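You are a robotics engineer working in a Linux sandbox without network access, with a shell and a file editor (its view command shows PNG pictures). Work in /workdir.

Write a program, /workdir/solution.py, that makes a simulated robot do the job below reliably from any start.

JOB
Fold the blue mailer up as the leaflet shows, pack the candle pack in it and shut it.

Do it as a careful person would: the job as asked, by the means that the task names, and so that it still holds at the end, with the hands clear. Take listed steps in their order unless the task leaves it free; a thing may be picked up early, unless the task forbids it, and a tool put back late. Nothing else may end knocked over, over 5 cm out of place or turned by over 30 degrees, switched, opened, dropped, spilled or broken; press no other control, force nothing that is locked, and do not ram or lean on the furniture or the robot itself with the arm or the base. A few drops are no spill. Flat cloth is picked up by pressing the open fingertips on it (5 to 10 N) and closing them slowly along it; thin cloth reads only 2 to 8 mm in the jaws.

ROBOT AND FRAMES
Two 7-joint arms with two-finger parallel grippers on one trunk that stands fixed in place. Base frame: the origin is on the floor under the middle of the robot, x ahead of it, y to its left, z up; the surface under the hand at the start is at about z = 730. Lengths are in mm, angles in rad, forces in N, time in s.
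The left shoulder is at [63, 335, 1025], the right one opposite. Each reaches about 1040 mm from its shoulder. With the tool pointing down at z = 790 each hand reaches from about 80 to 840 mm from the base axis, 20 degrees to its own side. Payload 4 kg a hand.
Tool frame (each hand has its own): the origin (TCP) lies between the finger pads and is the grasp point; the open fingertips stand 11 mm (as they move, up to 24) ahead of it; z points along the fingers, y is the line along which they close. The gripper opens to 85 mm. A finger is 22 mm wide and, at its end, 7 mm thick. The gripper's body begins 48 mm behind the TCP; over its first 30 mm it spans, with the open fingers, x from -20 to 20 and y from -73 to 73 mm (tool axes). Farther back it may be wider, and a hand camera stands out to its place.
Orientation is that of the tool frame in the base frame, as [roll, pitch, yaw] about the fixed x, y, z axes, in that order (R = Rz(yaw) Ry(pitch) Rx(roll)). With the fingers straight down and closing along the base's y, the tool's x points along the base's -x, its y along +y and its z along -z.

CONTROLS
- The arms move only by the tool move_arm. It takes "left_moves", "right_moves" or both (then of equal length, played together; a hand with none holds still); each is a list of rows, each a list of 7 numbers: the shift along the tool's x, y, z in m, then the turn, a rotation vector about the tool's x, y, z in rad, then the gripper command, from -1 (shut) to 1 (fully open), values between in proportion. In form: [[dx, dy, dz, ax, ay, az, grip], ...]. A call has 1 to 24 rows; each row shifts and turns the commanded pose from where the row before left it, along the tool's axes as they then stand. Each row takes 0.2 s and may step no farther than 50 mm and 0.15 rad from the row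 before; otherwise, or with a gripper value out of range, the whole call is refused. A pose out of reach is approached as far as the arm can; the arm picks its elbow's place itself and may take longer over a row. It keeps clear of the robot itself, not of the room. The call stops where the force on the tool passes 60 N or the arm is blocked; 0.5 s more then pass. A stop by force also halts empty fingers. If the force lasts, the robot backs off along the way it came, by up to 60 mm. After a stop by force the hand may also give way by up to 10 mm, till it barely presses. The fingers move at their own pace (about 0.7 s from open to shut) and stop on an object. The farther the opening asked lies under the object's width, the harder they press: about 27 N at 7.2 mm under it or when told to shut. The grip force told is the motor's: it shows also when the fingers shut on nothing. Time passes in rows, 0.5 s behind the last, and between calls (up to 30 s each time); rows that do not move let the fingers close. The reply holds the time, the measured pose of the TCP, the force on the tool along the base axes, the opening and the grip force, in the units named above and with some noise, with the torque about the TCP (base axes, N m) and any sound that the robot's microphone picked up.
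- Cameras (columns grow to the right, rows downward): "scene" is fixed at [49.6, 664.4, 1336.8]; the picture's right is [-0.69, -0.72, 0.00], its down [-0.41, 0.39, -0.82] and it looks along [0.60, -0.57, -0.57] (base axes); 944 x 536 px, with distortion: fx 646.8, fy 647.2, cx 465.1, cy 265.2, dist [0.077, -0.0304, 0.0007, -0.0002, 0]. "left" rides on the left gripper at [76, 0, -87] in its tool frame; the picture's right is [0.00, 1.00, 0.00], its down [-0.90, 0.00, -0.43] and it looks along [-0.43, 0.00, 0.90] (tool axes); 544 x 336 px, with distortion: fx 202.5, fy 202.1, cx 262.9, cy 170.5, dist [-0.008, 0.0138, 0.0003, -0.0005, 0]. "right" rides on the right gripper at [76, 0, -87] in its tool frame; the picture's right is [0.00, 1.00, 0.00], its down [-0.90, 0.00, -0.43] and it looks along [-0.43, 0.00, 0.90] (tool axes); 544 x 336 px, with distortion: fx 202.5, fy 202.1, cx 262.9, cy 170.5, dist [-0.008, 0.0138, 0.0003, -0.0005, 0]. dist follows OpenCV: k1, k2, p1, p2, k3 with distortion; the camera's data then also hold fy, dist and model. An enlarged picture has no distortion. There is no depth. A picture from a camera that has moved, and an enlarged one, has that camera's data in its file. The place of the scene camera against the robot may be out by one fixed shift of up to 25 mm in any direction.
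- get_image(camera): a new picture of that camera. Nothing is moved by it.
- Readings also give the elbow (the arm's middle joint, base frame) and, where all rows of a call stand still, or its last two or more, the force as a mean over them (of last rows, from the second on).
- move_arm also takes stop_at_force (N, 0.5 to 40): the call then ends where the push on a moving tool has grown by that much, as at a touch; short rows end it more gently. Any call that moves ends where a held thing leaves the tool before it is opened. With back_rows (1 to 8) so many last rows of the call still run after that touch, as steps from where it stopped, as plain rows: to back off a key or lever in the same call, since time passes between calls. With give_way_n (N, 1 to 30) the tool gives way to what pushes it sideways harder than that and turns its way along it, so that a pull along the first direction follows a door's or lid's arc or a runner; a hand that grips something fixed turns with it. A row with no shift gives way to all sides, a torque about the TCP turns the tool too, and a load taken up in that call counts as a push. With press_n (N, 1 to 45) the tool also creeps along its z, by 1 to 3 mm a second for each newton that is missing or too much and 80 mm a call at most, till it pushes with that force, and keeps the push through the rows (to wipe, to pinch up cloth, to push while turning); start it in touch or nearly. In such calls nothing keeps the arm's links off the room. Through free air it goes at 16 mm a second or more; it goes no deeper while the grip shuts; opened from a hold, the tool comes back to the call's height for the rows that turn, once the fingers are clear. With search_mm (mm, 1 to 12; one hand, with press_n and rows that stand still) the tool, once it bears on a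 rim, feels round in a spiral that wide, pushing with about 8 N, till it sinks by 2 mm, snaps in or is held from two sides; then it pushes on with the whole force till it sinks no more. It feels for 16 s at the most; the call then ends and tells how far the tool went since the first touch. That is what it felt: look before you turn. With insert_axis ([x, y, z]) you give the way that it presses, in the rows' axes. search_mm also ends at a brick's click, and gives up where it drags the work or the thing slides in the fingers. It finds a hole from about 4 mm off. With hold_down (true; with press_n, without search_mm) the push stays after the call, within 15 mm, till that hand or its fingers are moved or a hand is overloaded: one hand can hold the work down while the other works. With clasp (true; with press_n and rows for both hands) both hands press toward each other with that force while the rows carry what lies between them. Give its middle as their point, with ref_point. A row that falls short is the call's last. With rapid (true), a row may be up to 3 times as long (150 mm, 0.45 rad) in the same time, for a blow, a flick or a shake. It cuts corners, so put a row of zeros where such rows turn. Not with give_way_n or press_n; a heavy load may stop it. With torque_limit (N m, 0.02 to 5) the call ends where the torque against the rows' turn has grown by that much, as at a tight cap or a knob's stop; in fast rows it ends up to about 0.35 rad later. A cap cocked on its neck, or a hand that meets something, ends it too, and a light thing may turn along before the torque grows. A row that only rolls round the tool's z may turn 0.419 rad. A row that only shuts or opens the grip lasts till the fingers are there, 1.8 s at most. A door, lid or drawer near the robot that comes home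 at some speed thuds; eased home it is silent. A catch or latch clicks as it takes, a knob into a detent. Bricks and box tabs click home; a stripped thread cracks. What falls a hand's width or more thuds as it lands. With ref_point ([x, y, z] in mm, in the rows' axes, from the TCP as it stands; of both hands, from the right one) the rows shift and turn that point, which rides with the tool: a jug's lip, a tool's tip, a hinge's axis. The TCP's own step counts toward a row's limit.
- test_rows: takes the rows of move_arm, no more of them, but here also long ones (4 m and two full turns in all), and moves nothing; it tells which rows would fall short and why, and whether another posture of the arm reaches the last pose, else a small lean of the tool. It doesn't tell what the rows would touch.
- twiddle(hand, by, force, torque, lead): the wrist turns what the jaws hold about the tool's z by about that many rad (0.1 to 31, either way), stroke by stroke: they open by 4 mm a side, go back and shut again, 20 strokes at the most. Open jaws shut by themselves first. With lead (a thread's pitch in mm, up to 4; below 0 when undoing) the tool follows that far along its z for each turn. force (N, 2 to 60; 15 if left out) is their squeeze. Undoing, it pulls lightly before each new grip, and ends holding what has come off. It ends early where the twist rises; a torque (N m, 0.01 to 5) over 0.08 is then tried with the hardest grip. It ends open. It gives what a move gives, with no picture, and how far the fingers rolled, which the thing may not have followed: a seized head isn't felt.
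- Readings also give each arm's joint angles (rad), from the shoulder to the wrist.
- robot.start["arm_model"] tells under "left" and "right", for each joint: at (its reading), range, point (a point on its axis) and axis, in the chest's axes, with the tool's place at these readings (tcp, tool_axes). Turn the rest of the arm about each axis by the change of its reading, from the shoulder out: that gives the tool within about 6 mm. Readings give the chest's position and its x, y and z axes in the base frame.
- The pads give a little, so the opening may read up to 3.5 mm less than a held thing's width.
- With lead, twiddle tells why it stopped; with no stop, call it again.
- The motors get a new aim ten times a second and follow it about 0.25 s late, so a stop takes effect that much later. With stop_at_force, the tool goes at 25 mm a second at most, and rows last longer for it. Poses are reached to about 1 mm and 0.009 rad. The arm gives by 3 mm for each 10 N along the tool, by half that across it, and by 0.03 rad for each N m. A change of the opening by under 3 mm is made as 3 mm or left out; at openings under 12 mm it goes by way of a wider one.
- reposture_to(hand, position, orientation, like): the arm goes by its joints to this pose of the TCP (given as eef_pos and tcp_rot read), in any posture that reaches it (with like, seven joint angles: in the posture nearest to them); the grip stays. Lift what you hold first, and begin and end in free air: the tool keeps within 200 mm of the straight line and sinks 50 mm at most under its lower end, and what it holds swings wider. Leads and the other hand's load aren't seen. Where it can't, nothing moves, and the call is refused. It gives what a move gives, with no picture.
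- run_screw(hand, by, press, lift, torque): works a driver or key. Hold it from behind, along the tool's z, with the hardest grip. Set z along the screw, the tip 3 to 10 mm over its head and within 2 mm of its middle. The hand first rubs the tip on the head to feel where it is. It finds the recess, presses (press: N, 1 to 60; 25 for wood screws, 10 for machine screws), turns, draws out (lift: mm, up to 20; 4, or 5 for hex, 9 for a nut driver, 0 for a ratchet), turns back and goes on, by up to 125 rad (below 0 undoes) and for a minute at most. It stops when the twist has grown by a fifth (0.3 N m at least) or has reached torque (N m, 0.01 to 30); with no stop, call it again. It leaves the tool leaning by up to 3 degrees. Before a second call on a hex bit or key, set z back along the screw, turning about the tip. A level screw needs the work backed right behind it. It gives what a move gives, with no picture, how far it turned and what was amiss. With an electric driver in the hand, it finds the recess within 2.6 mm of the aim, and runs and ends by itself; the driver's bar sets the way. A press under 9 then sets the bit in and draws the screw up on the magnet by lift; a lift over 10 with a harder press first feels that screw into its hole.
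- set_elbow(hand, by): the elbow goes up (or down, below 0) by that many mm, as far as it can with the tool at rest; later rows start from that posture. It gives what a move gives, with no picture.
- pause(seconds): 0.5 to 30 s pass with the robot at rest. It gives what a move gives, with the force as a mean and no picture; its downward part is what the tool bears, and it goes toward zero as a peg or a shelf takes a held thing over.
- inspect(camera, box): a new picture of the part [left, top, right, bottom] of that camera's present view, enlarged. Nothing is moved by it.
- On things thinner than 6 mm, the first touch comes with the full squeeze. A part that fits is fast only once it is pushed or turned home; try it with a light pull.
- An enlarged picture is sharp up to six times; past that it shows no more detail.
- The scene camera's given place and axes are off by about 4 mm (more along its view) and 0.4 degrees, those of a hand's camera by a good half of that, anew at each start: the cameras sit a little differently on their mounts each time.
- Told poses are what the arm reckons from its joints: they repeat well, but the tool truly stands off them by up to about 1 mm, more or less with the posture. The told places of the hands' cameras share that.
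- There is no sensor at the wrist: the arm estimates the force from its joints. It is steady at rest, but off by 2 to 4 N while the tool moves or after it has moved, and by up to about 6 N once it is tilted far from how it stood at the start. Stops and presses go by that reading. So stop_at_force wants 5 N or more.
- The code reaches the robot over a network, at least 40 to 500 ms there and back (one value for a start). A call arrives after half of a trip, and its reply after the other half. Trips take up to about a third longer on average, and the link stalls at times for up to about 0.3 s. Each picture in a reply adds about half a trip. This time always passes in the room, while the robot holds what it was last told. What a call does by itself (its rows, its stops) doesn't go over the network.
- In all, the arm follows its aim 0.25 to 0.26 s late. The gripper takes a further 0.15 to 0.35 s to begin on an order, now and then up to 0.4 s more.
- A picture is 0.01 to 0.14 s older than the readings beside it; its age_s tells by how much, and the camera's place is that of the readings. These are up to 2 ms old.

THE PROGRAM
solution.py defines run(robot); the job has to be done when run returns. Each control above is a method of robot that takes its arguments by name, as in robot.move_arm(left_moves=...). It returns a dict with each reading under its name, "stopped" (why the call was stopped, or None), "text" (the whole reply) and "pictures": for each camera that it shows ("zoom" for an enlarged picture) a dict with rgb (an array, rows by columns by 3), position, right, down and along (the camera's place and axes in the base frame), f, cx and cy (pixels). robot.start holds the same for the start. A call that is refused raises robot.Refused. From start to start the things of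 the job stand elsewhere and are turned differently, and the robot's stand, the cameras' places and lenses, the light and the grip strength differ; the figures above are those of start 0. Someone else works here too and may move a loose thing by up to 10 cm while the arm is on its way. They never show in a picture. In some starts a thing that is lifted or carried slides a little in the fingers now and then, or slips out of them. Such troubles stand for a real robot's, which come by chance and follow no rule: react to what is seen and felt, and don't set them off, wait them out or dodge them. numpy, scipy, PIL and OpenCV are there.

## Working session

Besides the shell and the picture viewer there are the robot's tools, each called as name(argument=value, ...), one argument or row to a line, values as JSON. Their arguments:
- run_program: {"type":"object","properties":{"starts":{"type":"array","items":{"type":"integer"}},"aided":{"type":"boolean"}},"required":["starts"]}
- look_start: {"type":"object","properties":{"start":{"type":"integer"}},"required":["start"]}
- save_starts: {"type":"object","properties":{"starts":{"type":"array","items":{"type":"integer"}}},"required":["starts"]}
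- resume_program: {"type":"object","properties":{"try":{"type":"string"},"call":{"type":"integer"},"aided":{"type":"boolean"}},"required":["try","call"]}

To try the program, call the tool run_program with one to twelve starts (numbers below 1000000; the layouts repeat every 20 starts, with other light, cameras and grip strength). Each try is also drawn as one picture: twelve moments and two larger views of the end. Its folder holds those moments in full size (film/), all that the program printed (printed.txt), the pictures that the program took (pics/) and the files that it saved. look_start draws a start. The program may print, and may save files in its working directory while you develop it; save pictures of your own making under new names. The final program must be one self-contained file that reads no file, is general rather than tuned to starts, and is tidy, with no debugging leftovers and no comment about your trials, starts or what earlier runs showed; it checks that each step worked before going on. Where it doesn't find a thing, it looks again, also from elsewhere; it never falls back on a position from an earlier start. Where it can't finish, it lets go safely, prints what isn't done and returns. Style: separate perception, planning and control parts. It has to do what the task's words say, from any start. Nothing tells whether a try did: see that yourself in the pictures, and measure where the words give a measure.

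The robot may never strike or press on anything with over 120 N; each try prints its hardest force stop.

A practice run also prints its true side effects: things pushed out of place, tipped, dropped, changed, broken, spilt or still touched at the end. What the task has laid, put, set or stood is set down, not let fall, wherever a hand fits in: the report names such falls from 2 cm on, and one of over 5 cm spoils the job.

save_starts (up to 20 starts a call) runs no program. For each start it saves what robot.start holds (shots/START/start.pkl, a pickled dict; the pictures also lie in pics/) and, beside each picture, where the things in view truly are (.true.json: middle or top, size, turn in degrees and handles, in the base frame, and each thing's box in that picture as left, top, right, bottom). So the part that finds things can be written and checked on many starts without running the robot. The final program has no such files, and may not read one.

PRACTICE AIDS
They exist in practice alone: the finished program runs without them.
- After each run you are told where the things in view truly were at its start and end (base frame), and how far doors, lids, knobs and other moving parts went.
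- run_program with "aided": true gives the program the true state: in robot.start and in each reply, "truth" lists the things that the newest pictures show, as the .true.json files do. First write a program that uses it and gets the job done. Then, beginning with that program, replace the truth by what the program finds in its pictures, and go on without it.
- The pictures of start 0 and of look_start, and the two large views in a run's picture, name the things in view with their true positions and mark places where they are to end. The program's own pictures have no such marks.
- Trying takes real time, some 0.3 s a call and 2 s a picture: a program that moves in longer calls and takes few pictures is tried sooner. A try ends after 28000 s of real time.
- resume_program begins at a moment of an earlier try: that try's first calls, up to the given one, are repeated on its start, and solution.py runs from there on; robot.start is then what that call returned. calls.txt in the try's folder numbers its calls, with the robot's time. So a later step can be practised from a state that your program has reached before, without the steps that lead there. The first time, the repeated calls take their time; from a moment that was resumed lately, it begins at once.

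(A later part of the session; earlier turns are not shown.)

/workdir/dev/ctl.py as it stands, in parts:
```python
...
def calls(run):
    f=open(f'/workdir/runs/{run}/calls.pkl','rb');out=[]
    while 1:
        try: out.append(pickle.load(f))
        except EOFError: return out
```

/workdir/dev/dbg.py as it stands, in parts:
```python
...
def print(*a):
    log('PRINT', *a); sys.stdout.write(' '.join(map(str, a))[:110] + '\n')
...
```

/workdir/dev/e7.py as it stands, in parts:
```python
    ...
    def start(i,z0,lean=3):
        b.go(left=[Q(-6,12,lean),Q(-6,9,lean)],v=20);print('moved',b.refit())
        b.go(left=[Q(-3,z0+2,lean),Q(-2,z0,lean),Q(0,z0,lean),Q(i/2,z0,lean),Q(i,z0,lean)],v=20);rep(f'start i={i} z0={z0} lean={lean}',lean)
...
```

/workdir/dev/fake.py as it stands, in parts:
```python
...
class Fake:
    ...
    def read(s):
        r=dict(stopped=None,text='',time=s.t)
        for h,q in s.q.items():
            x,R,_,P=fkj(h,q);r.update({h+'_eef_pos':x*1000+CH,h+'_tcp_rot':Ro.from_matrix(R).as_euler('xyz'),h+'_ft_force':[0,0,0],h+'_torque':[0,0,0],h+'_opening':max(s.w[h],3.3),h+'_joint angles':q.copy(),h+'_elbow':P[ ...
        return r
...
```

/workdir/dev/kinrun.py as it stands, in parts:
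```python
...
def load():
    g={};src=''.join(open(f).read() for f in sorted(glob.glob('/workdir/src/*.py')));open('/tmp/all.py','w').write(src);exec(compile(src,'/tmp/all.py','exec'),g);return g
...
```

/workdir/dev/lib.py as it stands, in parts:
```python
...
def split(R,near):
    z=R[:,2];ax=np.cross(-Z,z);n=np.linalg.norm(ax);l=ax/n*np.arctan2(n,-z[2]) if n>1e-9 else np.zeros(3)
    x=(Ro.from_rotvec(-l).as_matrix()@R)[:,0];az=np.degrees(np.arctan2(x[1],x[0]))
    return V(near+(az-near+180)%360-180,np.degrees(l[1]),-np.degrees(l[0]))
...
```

```bash
cd /workdir && for s in 200 202 203 212 218 219; do echo == $s; grep -E "crease_flap:86[3-9]|enter_flap|shut_lid|enter_wings:89[67]" runs/043_start$s/log.txt | sed -E 's/ q\[[^]]*\]//g' | cut -c1-200; done
```

```text
== 200
[290] crease_flap:863  t=430 R(46,56,191) F(-1,0,2) w40.4 -> fw=91
[291] crease_flap:864  t=432 R(45,57,191) F(-1,-0,1) w2.9 -> lid=0 tf=1
[292] crease_flap:865  t=435 R(45,49,174) F(1,-0,6) w3.2 -> bm=(0,2,1|-0,0) bw=88 cp=(2,-2,21|180,0) fw=90 lid=-5 tf=76
[293] crease_flap:867  t=438 R(45,49,191) F(-2,0,4) w2.9 -> bw=90 lid=0 tf=21
[294] crease_flap:869  t=441 R(210,-30,240) F(-2,1,1) -> tf=27
[296] shut_lid:875  t=446 L(209,-29,221) F(-0,-2,-2) 
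[297] shut_lid:875  t=447 R(210,-31,221) F(-2,-0,1) 
[298] shut_lid:875 set_ t=449 R(210,-31,220) F(-1,-1,1) 
   look shut_lid:876 [554.   36.3 -89.4] [-1.   0.6] 0.3
[310] enter_wings:896  t=462 L(81,-9,101) F(-1,2,2) w3.2 R(82,-9,101) F(-1,3,3) w3.2 -> bm=(0,5,1|0,0) bw=91 cp=(2,-1,21|-180,0) lid=27 llw=95 lwt=93 rlw=94
[311] enter_wings:897  t=464 L(81,-20,77) F(-0,3,3) w3.2 R(82,-20,77) F(-1,1,4) w3.2 -> cp=(2,-2,21|-180,0) lid=46
[312] enter_flap:905  t=467 L(130,-70,196) F(0,1,-1) w30.0 -> llw=87
[313] enter_flap:906  t=470 L(7,-23,144) F(0,0,2) w69.9 -> tf=33
[314] enter_flap:907  t=473 R(170,-61,170) F(-1,0,2) w24.4 -> bm=(1,5,1|-1,0) cp=(3,-3,21|179,0) lid=44 rlw=87 tf=36
[315] enter_flap:908  t=475 R(172,-60,170) F(-0,-0,1) w24.4 -> tf=37
   look enter_flap:909 [558.6  35.1 -89.8] [1.3 4.6] -0.4
[319] enter_flap:910  t=478 R(170,-63,169) F(-1,1,1) w24.4 
[320] enter_flap:911 set_ t=480 R(170,-63,170) F(-1,2,2) w24.4 
[321] enter_flap:912  t=484 R(-11,71,34) F(-3,0,2) w24.4 -> tf=38
[322] enter_flap:913  t=487 L(8,-13,86) F(-0,-3,2) w70.9 -> bm=(1,2,1|-1,0) cp=(3,-5,21|180,0) lid=54 llw=88 rlw=88 tf=102
[323] enter_flap:914  t=489 L(7,-13,75) F(1,-0,12) w73.2 -> lid=66 tf=107
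[324] enter_flap:915  t=491 R(57,-13,93) F(-1,0,2) -> lid=68
[325] enter_flap:916  t=492 R(57,-16,82) F(-1,2,4) -> lid=73 tf=104
[326] enter_flap:917  t=496 L(210,-30,191) F(-1,-0,-2) -> lid=74 tf=102
[327] shut_lid:879  t=497 R(56,-20,56) F(-0,-2,11) -> fw=89 lid=91 llw=89 rlw=89 tf=88
[328] shut_lid:880 paus t=506 -> lid=92
[329] shut_lid:881  t=509 R(211,-30,191) F(-2,-1,1) -> lid=91
[330] shut_lid:883 repo t=519 L(210,-29,190) F(1,1,-1) 
[331] shut_lid:883 repo t=525 R(210,-30,190) F(-2,-1,1) 
[332] shut_lid:883 set_ t=526 R(210,-30,190) F(-2,-1,1) 
   look shut_lid:883 [560.9  34.4 -90.6] [0.8 2.3] -0.8
== 202
[292] crease_flap:863  t=508 R(44,57,189) F(2,0,-0) w40.3 
[293] crease_flap:864  t=510 R(45,58,189) F(1,-0,1) w2.9 -> lid=0 tf=1
[294] crease_flap:865  t=513 R(44,49,174) F(4,-1,4) w2.9 -> bm=(0,1,1|1,0) bw=88 cp=(0,-3,21|-179,0) lid=-4 tf=74
[295] crease_flap:867  t=516 R(43,50,189) F(2,-1,3) w3.1 -> bm=(0,1,1|0,0) bw=90 lid=0 tf=20
[296] crease_flap:869  t=519 R(209,-29,239) F(1,0,-0) -> tf=27
[298] shut_lid:875  t=524 L(210,-31,220) F(-1,0,1) 
[299] shut_lid:875 set_ t=525 L(209,-31,220) F(0,0,2) 
[300] shut_lid:875  t=526 R(209,-29,219) F(1,1,-0) 
   look shut_lid:876 [543.  12. -90.] [-1.  -0.8] 0.0
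[312] enter_wings:896  t=543 L(81,-9,101) F(2,5,4) w2.9 R(81,-8,101) F(3,1,5) w2.9 -> bm=(0,3,1|0,0) bw=91 cp=(-1,-3,21|-180,0) lid=27 rlw=95 tf=28
[313] enter_wings:897  t=545 L(81,-21,77) F(2,4,5) w2.9 R(81,-19,78) F(4,2,4) w2.9 -> cp=(-1,-3,21|-179,0) lid=46 llw=95
[314] enter_flap:905  t=549 L(129,-71,195) F(-1,0,1) w31.2 -> bm=(-1,2,1|0,0) cp=(-2,-3,21|-179,0) llw=87
[315] enter_flap:906  t=552 L(8,-23,145) F(1,2,2) w70.7 -> tf=32
[316] enter_flap:907  t=556 R(169,-60,170) F(0,-1,0) w26.0 -> bm=(-1,1,1|0,0) cp=(-2,-5,21|-180,0) lid=44 rlw=87 tf=35
[317] enter_flap:908  t=559 R(169,-59,170) F(1,0,-1) w26.0 -> tf=36
   look enter_flap:909 [543.8  13.  -90. ] [-1.  1.] 0.0
[321] enter_flap:910  t=563 R(171,-60,169) F(1,-0,-1) w26.0 
[322] enter_flap:911 set_ t=565 R(171,-60,170) F(1,0,-0) w26.0 -> tf=37
[323] enter_flap:912  t=568 R(-12,71,33) F(1,1,-1) w26.0 
[324] enter_flap:913  t=572 L(8,-14,86) F(-1,-2,4) w71.2 -> bm=(-1,1,1|0,0) cp=(-1,-5,21|-180,0) lid=54 llw=88 rlw=88 tf=102
[325] enter_flap:914  t=574 L(8,-13,75) F(0,0,14) w71.2 -> lid=66 tf=108
[326] enter_flap:915  t=577 R(56,-12,93) F(1,1,1) -> bm=(0,1,1|0,0) lid=68
[327] enter_flap:916  t=578 R(55,-16,81) F(0,3,3) -> lid=73 tf=105
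[328] enter_flap:917  t=582 L(209,-30,189) F(0,1,1) -> bm=(0,1,1|-1,0) lid=74 tf=102
[329] shut_lid:879  t=584 R(55,-20,56) F(2,-1,11) -> fw=89 lid=91 llw=89 rlw=89 tf=88
[330] shut_lid:880 paus t=593 
[331] shut_lid:881  t=597 R(209,-29,190) F(-0,1,0) 
[332] shut_lid:883 repo t=607 L(210,-30,190) F(-0,2,2) 
[333] shut_lid:883 repo t=613 R(210,-29,190) F(1,-0,-0) 
[334] shut_lid:883 set_ t=614 R(209,-30,191) F(1,1,-2) 
   look shut_lid:883 [544.8  13.4 -90.6] [-0.4  1. ] -0.6
== 203
[319] crease_flap:863  t=489 R(45,57,190) F(-1,-1,-0) w40.0 
[320] crease_flap:864  t=491 R(46,57,190) F(-1,-1,1) w2.8 -> lid=0
[321] crease_flap:865  t=494 R(45,49,174) F(1,-4,4) w2.8 -> bm=(1,1,1|-0,0) bw=88 cp=(2,-4,21|180,0) lid=-5 tf=76
[322] crease_flap:867  t=496 R(44,49,190) F(-1,-1,2) w3.2 -> bw=90 lid=0 tf=20
[323] crease_flap:869  t=499 R(210,-31,241) F(-1,-0,0) -> bm=(1,1,2|-0,0) tf=27
[325] shut_lid:875  t=504 L(211,-31,220) F(1,-1,1) 
[326] shut_lid:875  t=504 R(210,-31,220) F(-1,-1,-0) 
   look shut_lid:876 [542.   10.3 -89.4] [-0.3 -1.6] 0.4
[338] enter_wings:896  t=518 L(81,-9,101) F(-4,3,2) w3.2 R(81,-9,101) F(-1,-0,5) w3.2 -> bm=(0,5,1|0,0) bw=91 cp=(1,-1,21|-180,0) lid=28 llw=94 rlw=95 rwt=91
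[339] enter_wings:897  t=519 L(82,-20,77) F(-3,3,0) w3.2 R(81,-20,76) F(-1,-0,2) w3.2 -> bm=(0,4,1|0,0) cp=(1,-3,21|-180,0) lid=46 rlw=94
[340] enter_flap:905  t=524 L(130,-71,195) F(-1,-1,-1) w30.8 -> cp=(1,-3,21|179,0) llw=87
[341] enter_flap:906  t=526 L(8,-24,143) F(1,-0,1) w70.4 -> tf=33
[342] enter_flap:907  t=530 R(170,-61,170) F(-1,-2,-0) w26.0 -> bm=(0,4,1|-1,0) cp=(2,-3,21|179,0) lid=45 rlw=87 tf=37
[343] enter_flap:908  t=532 R(170,-60,170) F(-2,-1,-1) w26.0 
   look enter_flap:909 [545.8   9.8 -89.4] [0.6 3.7] -0.0
[347] enter_flap:910  t=535 R(169,-64,170) F(-1,-0,-1) w26.0 
[348] enter_flap:911 set_ t=537 R(170,-64,171) F(-1,-1,-0) w26.0 -> lid=44 tf=38
[349] enter_flap:912  t=540 R(-10,70,33) F(-3,-1,-1) w26.0 
[350] enter_flap:913  t=544 L(8,-13,86) F(2,-1,5) w70.8 -> bm=(1,1,1|-1,0) cp=(2,-6,21|179,0) lid=53 llw=88 rlw=88 tf=104
[351] enter_flap:914  t=546 L(7,-14,74) F(-1,1,13) w72.0 -> cp=(2,-7,21|179,0) lid=67 tf=108
[352] enter_flap:915  t=549 R(56,-12,94) F(-2,-1,0) -> lid=68
[353] enter_flap:916  t=551 R(56,-17,81) F(-2,1,1) -> lid=73 tf=103
[354] enter_flap:917  t=554 L(211,-30,191) F(-0,2,1) -> tf=102
[355] shut_lid:879  t=556 R(56,-20,56) F(-1,0,10) -> fw=89 lid=91 llw=89 rlw=89 tf=88
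[356] shut_lid:880 paus t=564 
[357] shut_lid:881  t=567 R(210,-31,191) F(-1,-0,1) 
[358] shut_lid:883 repo t=578 L(211,-28,189) F(-2,0,1) 
[359] shut_lid:883 repo t=583 R(210,-32,190) F(-2,-0,-0) 
[360] shut_lid:883 set_ t=584 R(210,-32,190) F(-2,-0,-0) 
   look shut_lid:883 [546.6   9.2 -89.6] [0.6 0.8] -0.2
== 212
[320] crease_flap:863  t=551 R(45,58,190) F(-0,0,-0) w40.0 
[321] crease_flap:864  t=554 R(45,57,190) F(2,1,-1) w2.9 -> bw=90 lid=0 tf=1
[322] crease_flap:865  t=557 R(45,49,174) F(1,2,4) w2.9 -> bm=(-1,1,1|0,0) bw=88 cp=(-1,-3,21|-180,0) lid=-4 tf=75
[323] crease_flap:867  t=559 R(44,49,190) F(1,2,3) w3.3 -> bm=(0,1,1|0,0) bw=90 lid=0 tf=20
[324] crease_flap:869  t=562 R(209,-30,240) F(-2,-0,-0) -> bm=(0,1,2|0,0) tf=27
[326] shut_lid:875  t=568 L(210,-32,220) F(1,-2,-1) 
[327] shut_lid:875  t=568 R(209,-29,220) F(-1,2,-1) 
[328] shut_lid:875 set_ t=570 R(210,-29,220) F(1,1,0) 
   look shut_lid:876 [550.7  38.3 -90.3] [-1.  -0.9] 0.0
[340] enter_wings:896  t=586 L(82,-10,100) F(0,-0,0) w3.3 R(81,-9,101) F(1,1,7) w3.3 -> bm=(-1,3,1|0,0) cp=(-1,-2,21|-180,0) lid=28 llw=94 rlw=95
[341] enter_wings:897  t=588 L(83,-21,75) F(1,1,2) w3.3 R(80,-20,77) F(-0,2,5) w3.3 -> cp=(-2,-3,21|-180,0) lid=46 tf=28
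[342] enter_flap:905  t=592 L(130,-71,195) F(0,-0,-1) w30.8 -> llw=87 rlw=94 tf=27
[343] enter_flap:906  t=595 L(8,-25,143) F(1,-1,-0) w70.8 -> tf=32
[344] enter_flap:907  t=598 R(170,-60,170) F(-2,-0,0) w26.0 -> bm=(-1,2,1|0,0) cp=(-1,-4,21|179,0) lid=45 rlw=87 tf=36
[345] enter_flap:908  t=601 R(169,-60,170) F(-1,1,2) w26.0 
[346] enter_flap:909 get_ t=0 -> bw=91
   look enter_flap:909 [553.4  38.6 -90.4] [-0.3  2.7] -0.1
[349] enter_flap:910  t=605 R(170,-63,170) F(1,-0,-2) w26.0 -> tf=37
[350] enter_flap:911 set_ t=607 R(170,-62,169) F(-1,1,0) w26.0 
[351] enter_flap:912  t=611 R(-12,70,34) F(-1,0,-1) w26.0 -> lid=44 tf=38
[352] enter_flap:913  t=615 L(9,-13,85) F(3,-2,3) w69.3 -> bm=(1,2,1|-1,0) cp=(0,-4,21|179,0) lid=54 llw=88 rlw=88 tf=106
[353] enter_flap:914  t=616 L(10,-12,82) F(1,-0,2) w71.5 stopped in row 2 (left hand): the held thing left the tool; the commanded pose is now the measured one -> bm=(0,1,1|-1,0) lid=55 tf=107
[354] enter_flap:914  t=619 L(9,-13,75) F(4,-1,13) w73.3 -> cp=(0,-5,21|179,0) lid=66 tf=108
[355] enter_flap:915  t=621 R(55,-12,94) F(-1,0,-2) 
[356] enter_flap:916  t=623 R(55,-17,82) F(-3,3,3) -> lid=72 tf=104
[357] enter_flap:917  t=626 L(210,-30,190) F(-1,-0,-2) -> bm=(1,1,1|-1,0) lid=73 tf=102
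[358] shut_lid:879  t=628 R(55,-21,56) F(2,-2,10) -> fw=89 lid=91 llw=89 rlw=89 tf=88
[359] shut_lid:880 paus t=637 -> bm=(0,1,1|-1,0)
[360] shut_lid:881  t=640 R(210,-31,191) F(-2,0,-1) 
[361] shut_lid:883 repo t=651 L(210,-32,190) F(1,-2,-1) 
[362] shut_lid:883 repo t=656 R(210,-28,190) F(-0,-1,-1) 
   look shut_lid:883 [554.1  38.7 -91.2] [-0.1  0.7] -0.9
== 218
[319] crease_flap:863  t=478 R(44,57,190) F(-1,1,-1) w40.4 
[320] crease_flap:864  t=480 R(44,57,190) F(-1,2,-0) w3.2 -> bm=(0,1,1|-0,0) lid=0
[321] crease_flap:865  t=483 R(44,49,174) F(2,-0,4) w2.8 -> bm=(1,2,1|-0,0) bw=88 cp=(0,-2,21|-0,0) lid=-5 tf=76
[322] crease_flap:867  t=485 R(44,49,191) F(1,1,3) w2.8 -> bw=90 lid=0 tf=21
[323] crease_flap:869  t=489 R(209,-29,239) F(0,1,-1) -> bm=(1,2,2|-0,0) tf=27
[325] shut_lid:875  t=493 L(211,-30,221) F(1,2,-2) 
[326] shut_lid:875 set_ t=494 L(211,-29,220) F(1,1,-0) 
[327] shut_lid:875  t=496 R(210,-30,220) F(1,-0,-1) 
[328] shut_lid:875 set_ t=497 R(209,-31,220) F(-1,-1,-1) 
   look shut_lid:876 [536.   38.  -89.4] [-0.7 -0.4] 0.2
[340] enter_wings:896  t=511 L(82,-9,102) F(0,4,4) w3.2 R(81,-8,102) F(1,3,6) w3.2 -> bm=(-1,5,1|0,0) bw=91 cp=(-1,0,21|0,0) lid=28 rlw=94
[341] enter_wings:897  t=513 L(81,-21,77) F(1,5,2) w3.2 R(81,-19,77) F(-0,4,4) w3.2 -> bm=(0,5,1|0,0) cp=(-1,-2,21|0,0) lid=46 rlw=95
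[342] enter_flap:905  t=516 L(131,-71,195) F(1,3,-0) w30.0 -> bm=(-1,4,1|0,0) llw=87
[343] enter_flap:906  t=519 L(8,-23,144) F(1,0,0) w70.4 -> tf=31
[344] enter_flap:907  t=522 R(170,-60,170) F(-0,1,-2) w24.8 -> bm=(0,4,1|0,0) cp=(-1,-2,21|-1,0) lid=45 rlw=87 tf=36
[345] enter_flap:908  t=524 R(170,-60,169) F(-0,1,-2) w24.8 -> lid=44
   look enter_flap:909 [539.8  38.  -89.3] [0.1 3.9] 0.1
[349] enter_flap:910  t=527 R(170,-64,170) F(1,-1,-0) w24.8 -> tf=37
[350] enter_flap:911 set_ t=530 R(170,-63,170) F(1,1,-2) w24.8 
[351] enter_flap:912  t=533 R(-11,71,35) F(0,2,-2) w24.8 -> tf=38
[352] enter_flap:913  t=537 L(8,-13,86) F(2,-1,3) w70.4 -> bm=(0,2,1|0,0) cp=(0,-4,21|0,0) lid=53 llw=88 rlw=88 tf=104
[353] enter_flap:914  t=539 L(7,-14,74) F(1,2,12) w72.4 -> lid=68 tf=105
[354] enter_flap:915  t=542 R(56,-12,94) F(-0,0,-0) -> lid=69
[355] enter_flap:916  t=543 R(55,-16,81) F(3,2,1) -> lid=73 tf=102
[356] enter_flap:917  t=546 L(211,-30,190) F(-1,1,-1) -> lid=74
[357] shut_lid:879  t=548 R(55,-20,56) F(2,-2,9) -> fw=89 lid=91 llw=89 rlw=89 tf=88
[358] shut_lid:880 paus t=556 -> lid=92 rwt=93
[359] shut_lid:881  t=560 R(210,-29,191) F(1,-1,-1) 
[360] shut_lid:883 repo t=570 L(210,-27,190) F(1,2,0) 
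[361] shut_lid:883 repo t=575 R(210,-32,190) F(1,1,-2) 
   look shut_lid:883 [541.6  38.  -89.1] [0.  1.8] 0.2
== 219
[304] crease_flap:863  t=437 R(45,58,191) F(-0,3,-1) w39.9 -> bw=90 tf=0
[305] crease_flap:864  t=439 R(45,57,190) F(1,3,-1) w2.7 -> bm=(0,2,2|0,0)
[306] crease_flap:865  t=442 R(44,48,175) F(4,-1,3) w2.7 -> bm=(-1,3,1|1,0) bw=88 cp=(0,-1,21|-179,0) lid=-4 tf=74
[307] crease_flap:867  t=444 R(43,49,190) F(-1,-1,2) w3.3 -> bw=90 cp=(0,-1,21|-180,0) lid=1 tf=19
[308] crease_flap:869  t=447 R(209,-30,239) F(-1,-0,-2) -> bm=(-1,3,2|1,0) lid=0 tf=26
[310] shut_lid:875  t=452 L(212,-27,221) F(2,-3,0) 
[311] shut_lid:875  t=454 R(209,-32,220) F(-1,-1,0) 
[312] shut_lid:875 set_ t=455 R(209,-32,220) F(-1,-1,1) 
   look shut_lid:876 [570.   90.  -88.8] [-0.6  0.7] 0.5
[324] enter_wings:896  t=468 L(82,-8,102) F(-2,3,4) w3.3 R(80,-8,100) F(-0,4,1) w3.3 -> bm=(-1,6,2|-0,0) bw=91 cp=(-1,1,21|180,0) lid=27 llw=95 rlw=93
[325] enter_wings:897  t=469 L(82,-19,77) F(-1,-0,3) w3.3 R(81,-20,76) F(-0,3,0) w3.3 -> bm=(0,6,1|-0,0) cp=(0,-1,21|180,0) lid=46 llw=94
[326] enter_flap:905  t=473 L(131,-69,195) F(-0,-2,0) w30.9 -> bm=(1,5,1|-0,0) cp=(2,-2,21|180,0) llw=87 rlw=94
[327] enter_flap:906  t=476 L(8,-21,144) F(1,-1,2) w69.9 -> cp=(1,-2,21|179,0) tf=32
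[328] enter_flap:907  t=480 R(170,-60,170) F(0,1,-2) w26.1 -> bm=(0,5,1|-0,0) cp=(1,-3,21|180,0) lid=44 rlw=87 tf=37
[329] enter_flap:908  t=482 R(169,-60,170) F(0,2,0) w26.1 
   look enter_flap:909 [574.6  90.  -89.1] [0.1 4.7] -0.2
[333] enter_flap:910  t=485 R(170,-64,170) F(1,2,-1) w26.1 
[334] enter_flap:911 set_ t=486 R(170,-64,170) F(2,1,-2) w26.1 
[335] enter_flap:912  t=490 R(-12,71,35) F(-1,1,-1) w26.1 -> tf=38
[336] enter_flap:913  t=493 L(9,-11,86) F(1,-5,4) w71.1 -> bm=(0,2,1|-1,0) cp=(1,-6,21|179,0) lid=54 llw=88 rlw=88 tf=104
[337] enter_flap:914  t=495 L(9,-10,75) F(-1,-2,12) w73.5 -> lid=66 tf=110
[338] enter_flap:915  t=498 R(56,-12,94) F(-1,1,1) -> lid=67 tf=109
[339] enter_flap:916  t=499 R(55,-16,83) F(-2,3,4) -> lid=72 tf=106
[340] enter_flap:917  t=502 L(212,-30,190) F(0,-1,-0) -> bm=(1,2,1|-1,0) lid=73 tf=102
[341] shut_lid:879  t=504 R(55,-20,57) F(-0,0,10) -> bm=(1,1,1|-1,0) fw=89 lid=91 llw=89 rlw=89 tf=88
[342] shut_lid:880 paus t=512 
[343] shut_lid:881  t=516 R(210,-30,190) F(-0,-1,0) 
[344] shut_lid:883 repo t=526 L(211,-27,190) F(1,-3,1) 
[345] shut_lid:883 repo t=531 R(209,-33,190) F(2,-1,-1) 
   look shut_lid:883 [576.4  89.3 -89.7] [0.7 1.8] -0.6
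```

```bash
cd /workdir && cat dev/sheet.py && cat > dev/looks.py <<'E'
"""offline access to the recorded looks"""
import pickle, json, glob, os, numpy as np, cv2
def looks(run):
    out=[]
    with open(f'/workdir/runs/{run}/looks.pkl','rb') as f:
        while True:
            try: out.append(dict(pickle.load(f),run=run))
            except EOFError: return out
def picture(run,name):
    p=f'/workdir/runs/{run}/pics/{name}'
    d=json.load(open(p+'.json'));d['rgb']=cv2.imread(p+'.png')[...,::-1].copy();return d
E
python3 - <<'E'
import sys; sys.path.insert(0,'dev')
from looks import *
L=looks('043_start200')
for i,l in enumerate(L): print(i,l['kind'],l['at'],l['pics'][0],len(l['pics']),np.round(l['box']),len(l['folds']),np.round(l['openings']))
print(open('runs/043_start200/pics/'+L[3]['pics'][0]+'.json').read())
st=pickle.load(open('shots/4/start.pkl','rb'));print({k:(v if k!='rgb' else v.shape) for k,v in st['pictures']['left'].items()})
E
```

```text
import sys
from PIL import Image,ImageDraw
fs=sys.argv[2:];c=2 if len(fs)<=4 else 3;w=1500//c;h=int(w*.6)
im=Image.new('RGB',(c*w,h*((len(fs)+c-1)//c)))
for i,f in enumerate(fs):
    a=Image.open(f);k=min(w/a.width,h/a.height);a=a.resize((int(a.width*k),int(a.height*k)),3)
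    ImageDraw.Draw(a).text((4,4),f.split('/')[-1],fill=(255,255,0));im.paste(a,((i%c)*w,(i//c)*h))
im.save(sys.argv[1],quality=88)
0 blank blank:1005 005_left 3 [ 413.  125. -102.] 8 [0. 0.]
1 calibrate calibrate:1007 009_left 9 [ 413.  125. -102.] 9 [0. 0.]
2 pack survey:644 009_left 9 [ 413.  125. -102.] 9 [0. 0.]
3 mailer slide_blank:648 023_left 3 [ 413.  125. -103.] 11 [0. 0.]
4 pack slide_blank:649 026_left 3 [ 413.  125. -103.] 11 [0. 0.]
5 mailer take_ear:676 032_left 3 [ 413.  125. -103.] 13 [85.  0.]
6 mailer take_ear:678 036_left 3 [ 413.  125. -102.] 13 [85.  0.]
7 mailer slide_blank:660 052_left 3 [489. 124. -89.] 10 [22.  0.]
8 mailer take_ear:669 058_left 3 [489. 124. -89.] 11 [28.  0.]
9 mailer raise_back:701 071_left 3 [493. 122. -87.] 10 [0. 0.]
10 mailer raise_front:708 077_left 3 [493. 122. -88.] 10 [0. 0.]
11 mailer raise_front:712 081_left 3 [493. 122. -88.] 13 [85.  0.]
12 mailer raise_front:716 088_left 3 [493. 122. -87.] 14 [85.  0.]
13 mailer turn_ears:736 102_left 3 [494. 123. -87.] 12 [3. 0.]
14 mailer turn_ears:736 111_left 3 [494. 123. -87.] 12 [3. 0.]
15 mailer turn_ears:744 119_left 3 [494. 123. -87.] 12 [3. 0.]
16 mailer hold_front:606 123_left 3 [494. 123. -87.] 12 [3. 0.]
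17 mailer hold_front:608 127_left 3 [494. 123. -87.] 13 [ 3. 30.]
18 mailer turn_ears:736 134_left 3 [494. 123. -87.] 13 [0. 3.]
19 mailer turn_ears:736 143_left 3 [494. 123. -87.] 13 [0. 3.]
20 mailer turn_ears:744 151_left 3 [494. 123. -87.] 13 [0. 3.]
21 mailer roll_side:751 156_left 3 [494. 123. -87.] 13 [0. 3.]
22 mailer roll_side:758 176_left 3 [494. 126. -87.] 13 [40.  3.]
23 mailer roll_side:763 191_left 3 [494. 127. -87.] 13 [0. 3.]
24 mailer hold_front:606 195_left 3 [494. 127. -87.] 13 [0. 3.]
25 mailer hold_front:608 199_left 3 [494. 127. -87.] 13 [30.  3.]
26 mailer roll_side:751 206_left 3 [495. 128. -87.] 12 [3. 0.]
27 mailer roll_side:758 222_left 3 [498. 128. -86.] 12 [3. 0.]
28 mailer roll_side:763 237_left 3 [498. 127. -86.] 13 [3. 0.]
29 mailer put_pack:818 243_left 3 [498. 127. -87.] 11 [0. 0.]
30 pack take_pack:841 246_left 3 [498. 127. -87.] 10 [0. 0.]
31 pack take_pack:846 251_left 3 [498. 127. -87.] 9 [ 0. 81.]
32 mailer put_pack:825 257_left 3 [498. 127. -87.] 13 [ 0. 55.]
33 pack put_pack:826 260_left 3 [498. 127. -87.] 13 [ 0. 55.]
34 mailer put_pack:832 267_left 3 [498. 127. -86.] 13 [0. 0.]
35 pack put_pack:833 270_left 3 [498. 127. -86.] 10 [0. 0.]
36 mailer hold_front:606 274_left 3 [498. 127. -86.] 10 [0. 0.]
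37 mailer hold_front:608 278_left 3 [498. 127. -86.] 11 [30.  0.]
38 mailer crease_flap:859 286_left 3 [553.  35. -90.] 11 [3. 0.]
39 mailer shut_lid:876 299_left 3 [554.  36. -89.] 10 [0. 0.]
40 mailer enter_wings:890 303_left 3 [554.  36. -89.] 11 [30. 30.]
41 mailer enter_flap:909 316_left 3 [559.  35. -90.] 11 [70. 24.]
42 mailer shut_lid:883 333_left 3 [561.  34. -91.] 11 [0. 0.]Traceback (most recent call last):
  File "<stdin>", line 5, in <module>
FileNotFoundError: [Errno 2] No such file or directory: 'runs/043_start200/pics/023_left.json'
```

```bash
cd /workdir && ls runs/043_start200/pics | head -30; ls runs/043_start200/pics | tail -8; head -30 runs/043_start200/calls.txt | cut -c1-150
```

```text
000_left.json
000_left.png
000_right.json
000_right.png
000_scene.json
000_scene.png
007_left.json
007_left.png
008_right.json
008_right.png
009_scene.json
009_scene.png
011_left.json
011_left.png
012_right.json
012_right.png
013_scene.json
013_scene.png
015_left.json
015_left.png
016_right.json
016_right.png
017_scene.json
017_scene.png
019_left.json
019_left.png
020_right.json
020_right.png
021_scene.json
021_scene.png
344_scene.json
344_scene.png
360_left.json
360_left.png
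361_right.json
361_right.png
362_scene.json
362_scene.png
1 7.6 s reposture_to
2 8.7 s set_elbow
3 15.7 s reposture_to
4 17.0 s move_arm
5 17.1 s get_image
6 17.3 s get_image
7 17.5 s get_image
8 20.0 s move_arm
9 20.1 s get_image
10 20.4 s get_image
11 20.5 s get_image
12 24.9 s move_arm
13 25.0 s get_image
14 25.2 s get_image
15 25.4 s get_image
16 27.9 s move_arm
17 28.1 s get_image
18 28.2 s get_image
19 28.4 s get_image
20 29.6 s move_arm
21 30.8 s set_elbow
22 31.8 s move_arm
23 31.9 s get_image
24 32.1 s get_image
25 32.3 s get_image
26 32.5 s get_image
27 32.7 s get_image
28 32.9 s get_image
29 38.5 s reposture_to
30 40.1 s set_elbow
```

```bash
cd /workdir && cat > dev/looks.py <<'E'
"""offline access to the recorded looks"""
import pickle, json, glob, os, functools, numpy as np, cv2
def looks(run):
    out=[]
    with open(f'/workdir/runs/{run}/looks.pkl','rb') as f:
        while True:
            try: out.append(dict(pickle.load(f),run=run))
            except EOFError: return out
@functools.lru_cache(None)
def files(run):
    n=[int(l.split()[0]) for l in open(f'/workdir/runs/{run}/calls.txt') if 'get_image' in l or 'inspect' in l]
    f=[p[:-4] for p in sorted(glob.glob(f'/workdir/runs/{run}/pics/*.png'),key=lambda p:int(os.path.basename(p).split('_')[0])) if '/000_' not in p]
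    return dict(zip(n,f))
def path(run,name): return files(run)[int(name.split('_')[0])]
def picture(run,name):
    p=path(run,name);assert p.split('_')[-1]==name.split('_')[-1],(p,name)
    d=json.load(open(p+'.json'));d['rgb']=cv2.imread(p+'.png')[...,::-1].copy();return d
def sheet(out,ims,cols=3,w=544):
    ims=[cv2.resize(i,(w,w*336//544),interpolation=cv2.INTER_AREA if i.shape[1]>w else cv2.INTER_CUBIC) for i in ims];ims+=[ims[0]*0]*(-len(ims)%cols)
    cv2.imwrite(out,np.vstack([np.hstack(ims[i:i+cols]) for i in range(0,len(ims),cols)])[...,::-1],[1,90])
E
python3 - <<'E'
import sys; sys.path.insert(0,'dev')
from looks import *
L=looks('043_start200')
print(open(path('043_start200',L[3]['pics'][0])+'.json').read())
st=pickle.load(open('shots/4/start.pkl','rb'));print({k:(v if k!='rgb' else v.shape) for k,v in st['pictures']['left'].items()})
sheet('/tmp/a.jpg',[picture('043_start200',n)['rgb'] for n in L[0]['pics']+L[1]['pics']])
E
```

```text
{"position": [381.7, 324.8, 1054.7], "right": [-1.0, 0.0023, -0.0002], "down": [0.0023, 0.9969, -0.0794], "along": [-0.0, -0.0794, -0.9969], "f": 202.5, "cx": 262.9, "cy": 170.5, "fy": 202.1, "dist": [-0.008, 0.0138, 0.0003, -0.0005, 0], "model": "radial", "age_s": 0.039}
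{'position': array([ 427.2,  205.9, 1151.9]), 'right': array([ 5.e-04,  1.e+00, -0.e+00]), 'down': array([ 9.025e-01, -4.000e-04,  4.307e-01]), 'along': array([ 4.307e-01, -2.000e-04, -9.025e-01]), 'f': 202.5, 'cx': 262.9, 'cy': 170.5, 'fy': 202.1, 'dist': array([-0.008 ,  0.0138,  0.0003, -0.0005,  0.    ]), 'model': 'radial', 'age_s': 0.029, 'rgb': (336, 544, 3)}
```

View /tmp/a.jpg

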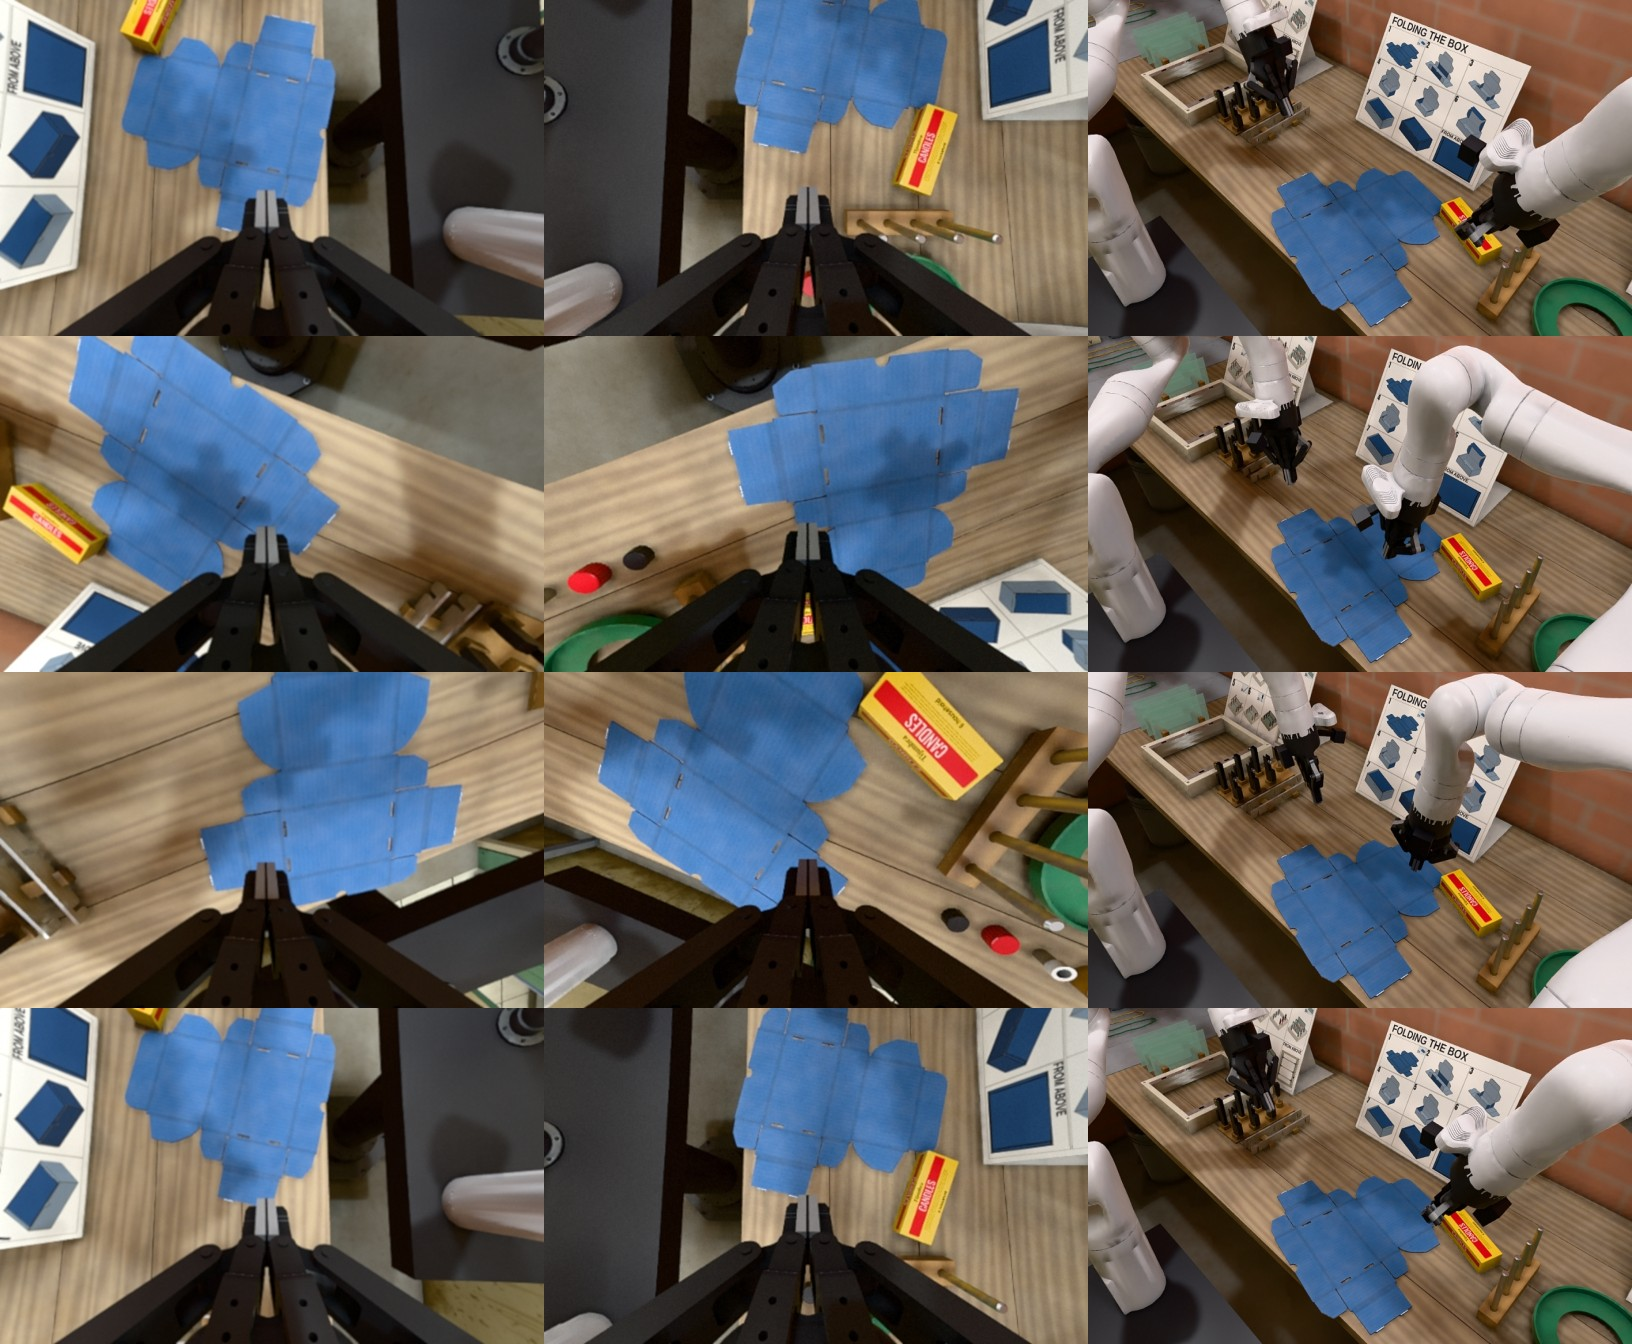

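```bash
cd /workdir && python3 - <<'E'
import sys; sys.path.insert(0,'dev')
from looks import *
L=looks('043_start200')
sheet('/tmp/a.jpg',[picture('043_start200',n)['rgb'] for i in (6,8,10,12,14,17,21,22) for n in L[i]['pics'][:2]],4,450)
sheet('/tmp/b.jpg',[picture('043_start200',n)['rgb'] for i in (27,29,31,33,35,38,41,42) for n in L[i]['pics'][:2]],4,450)
E
```

```text
(no output)
```

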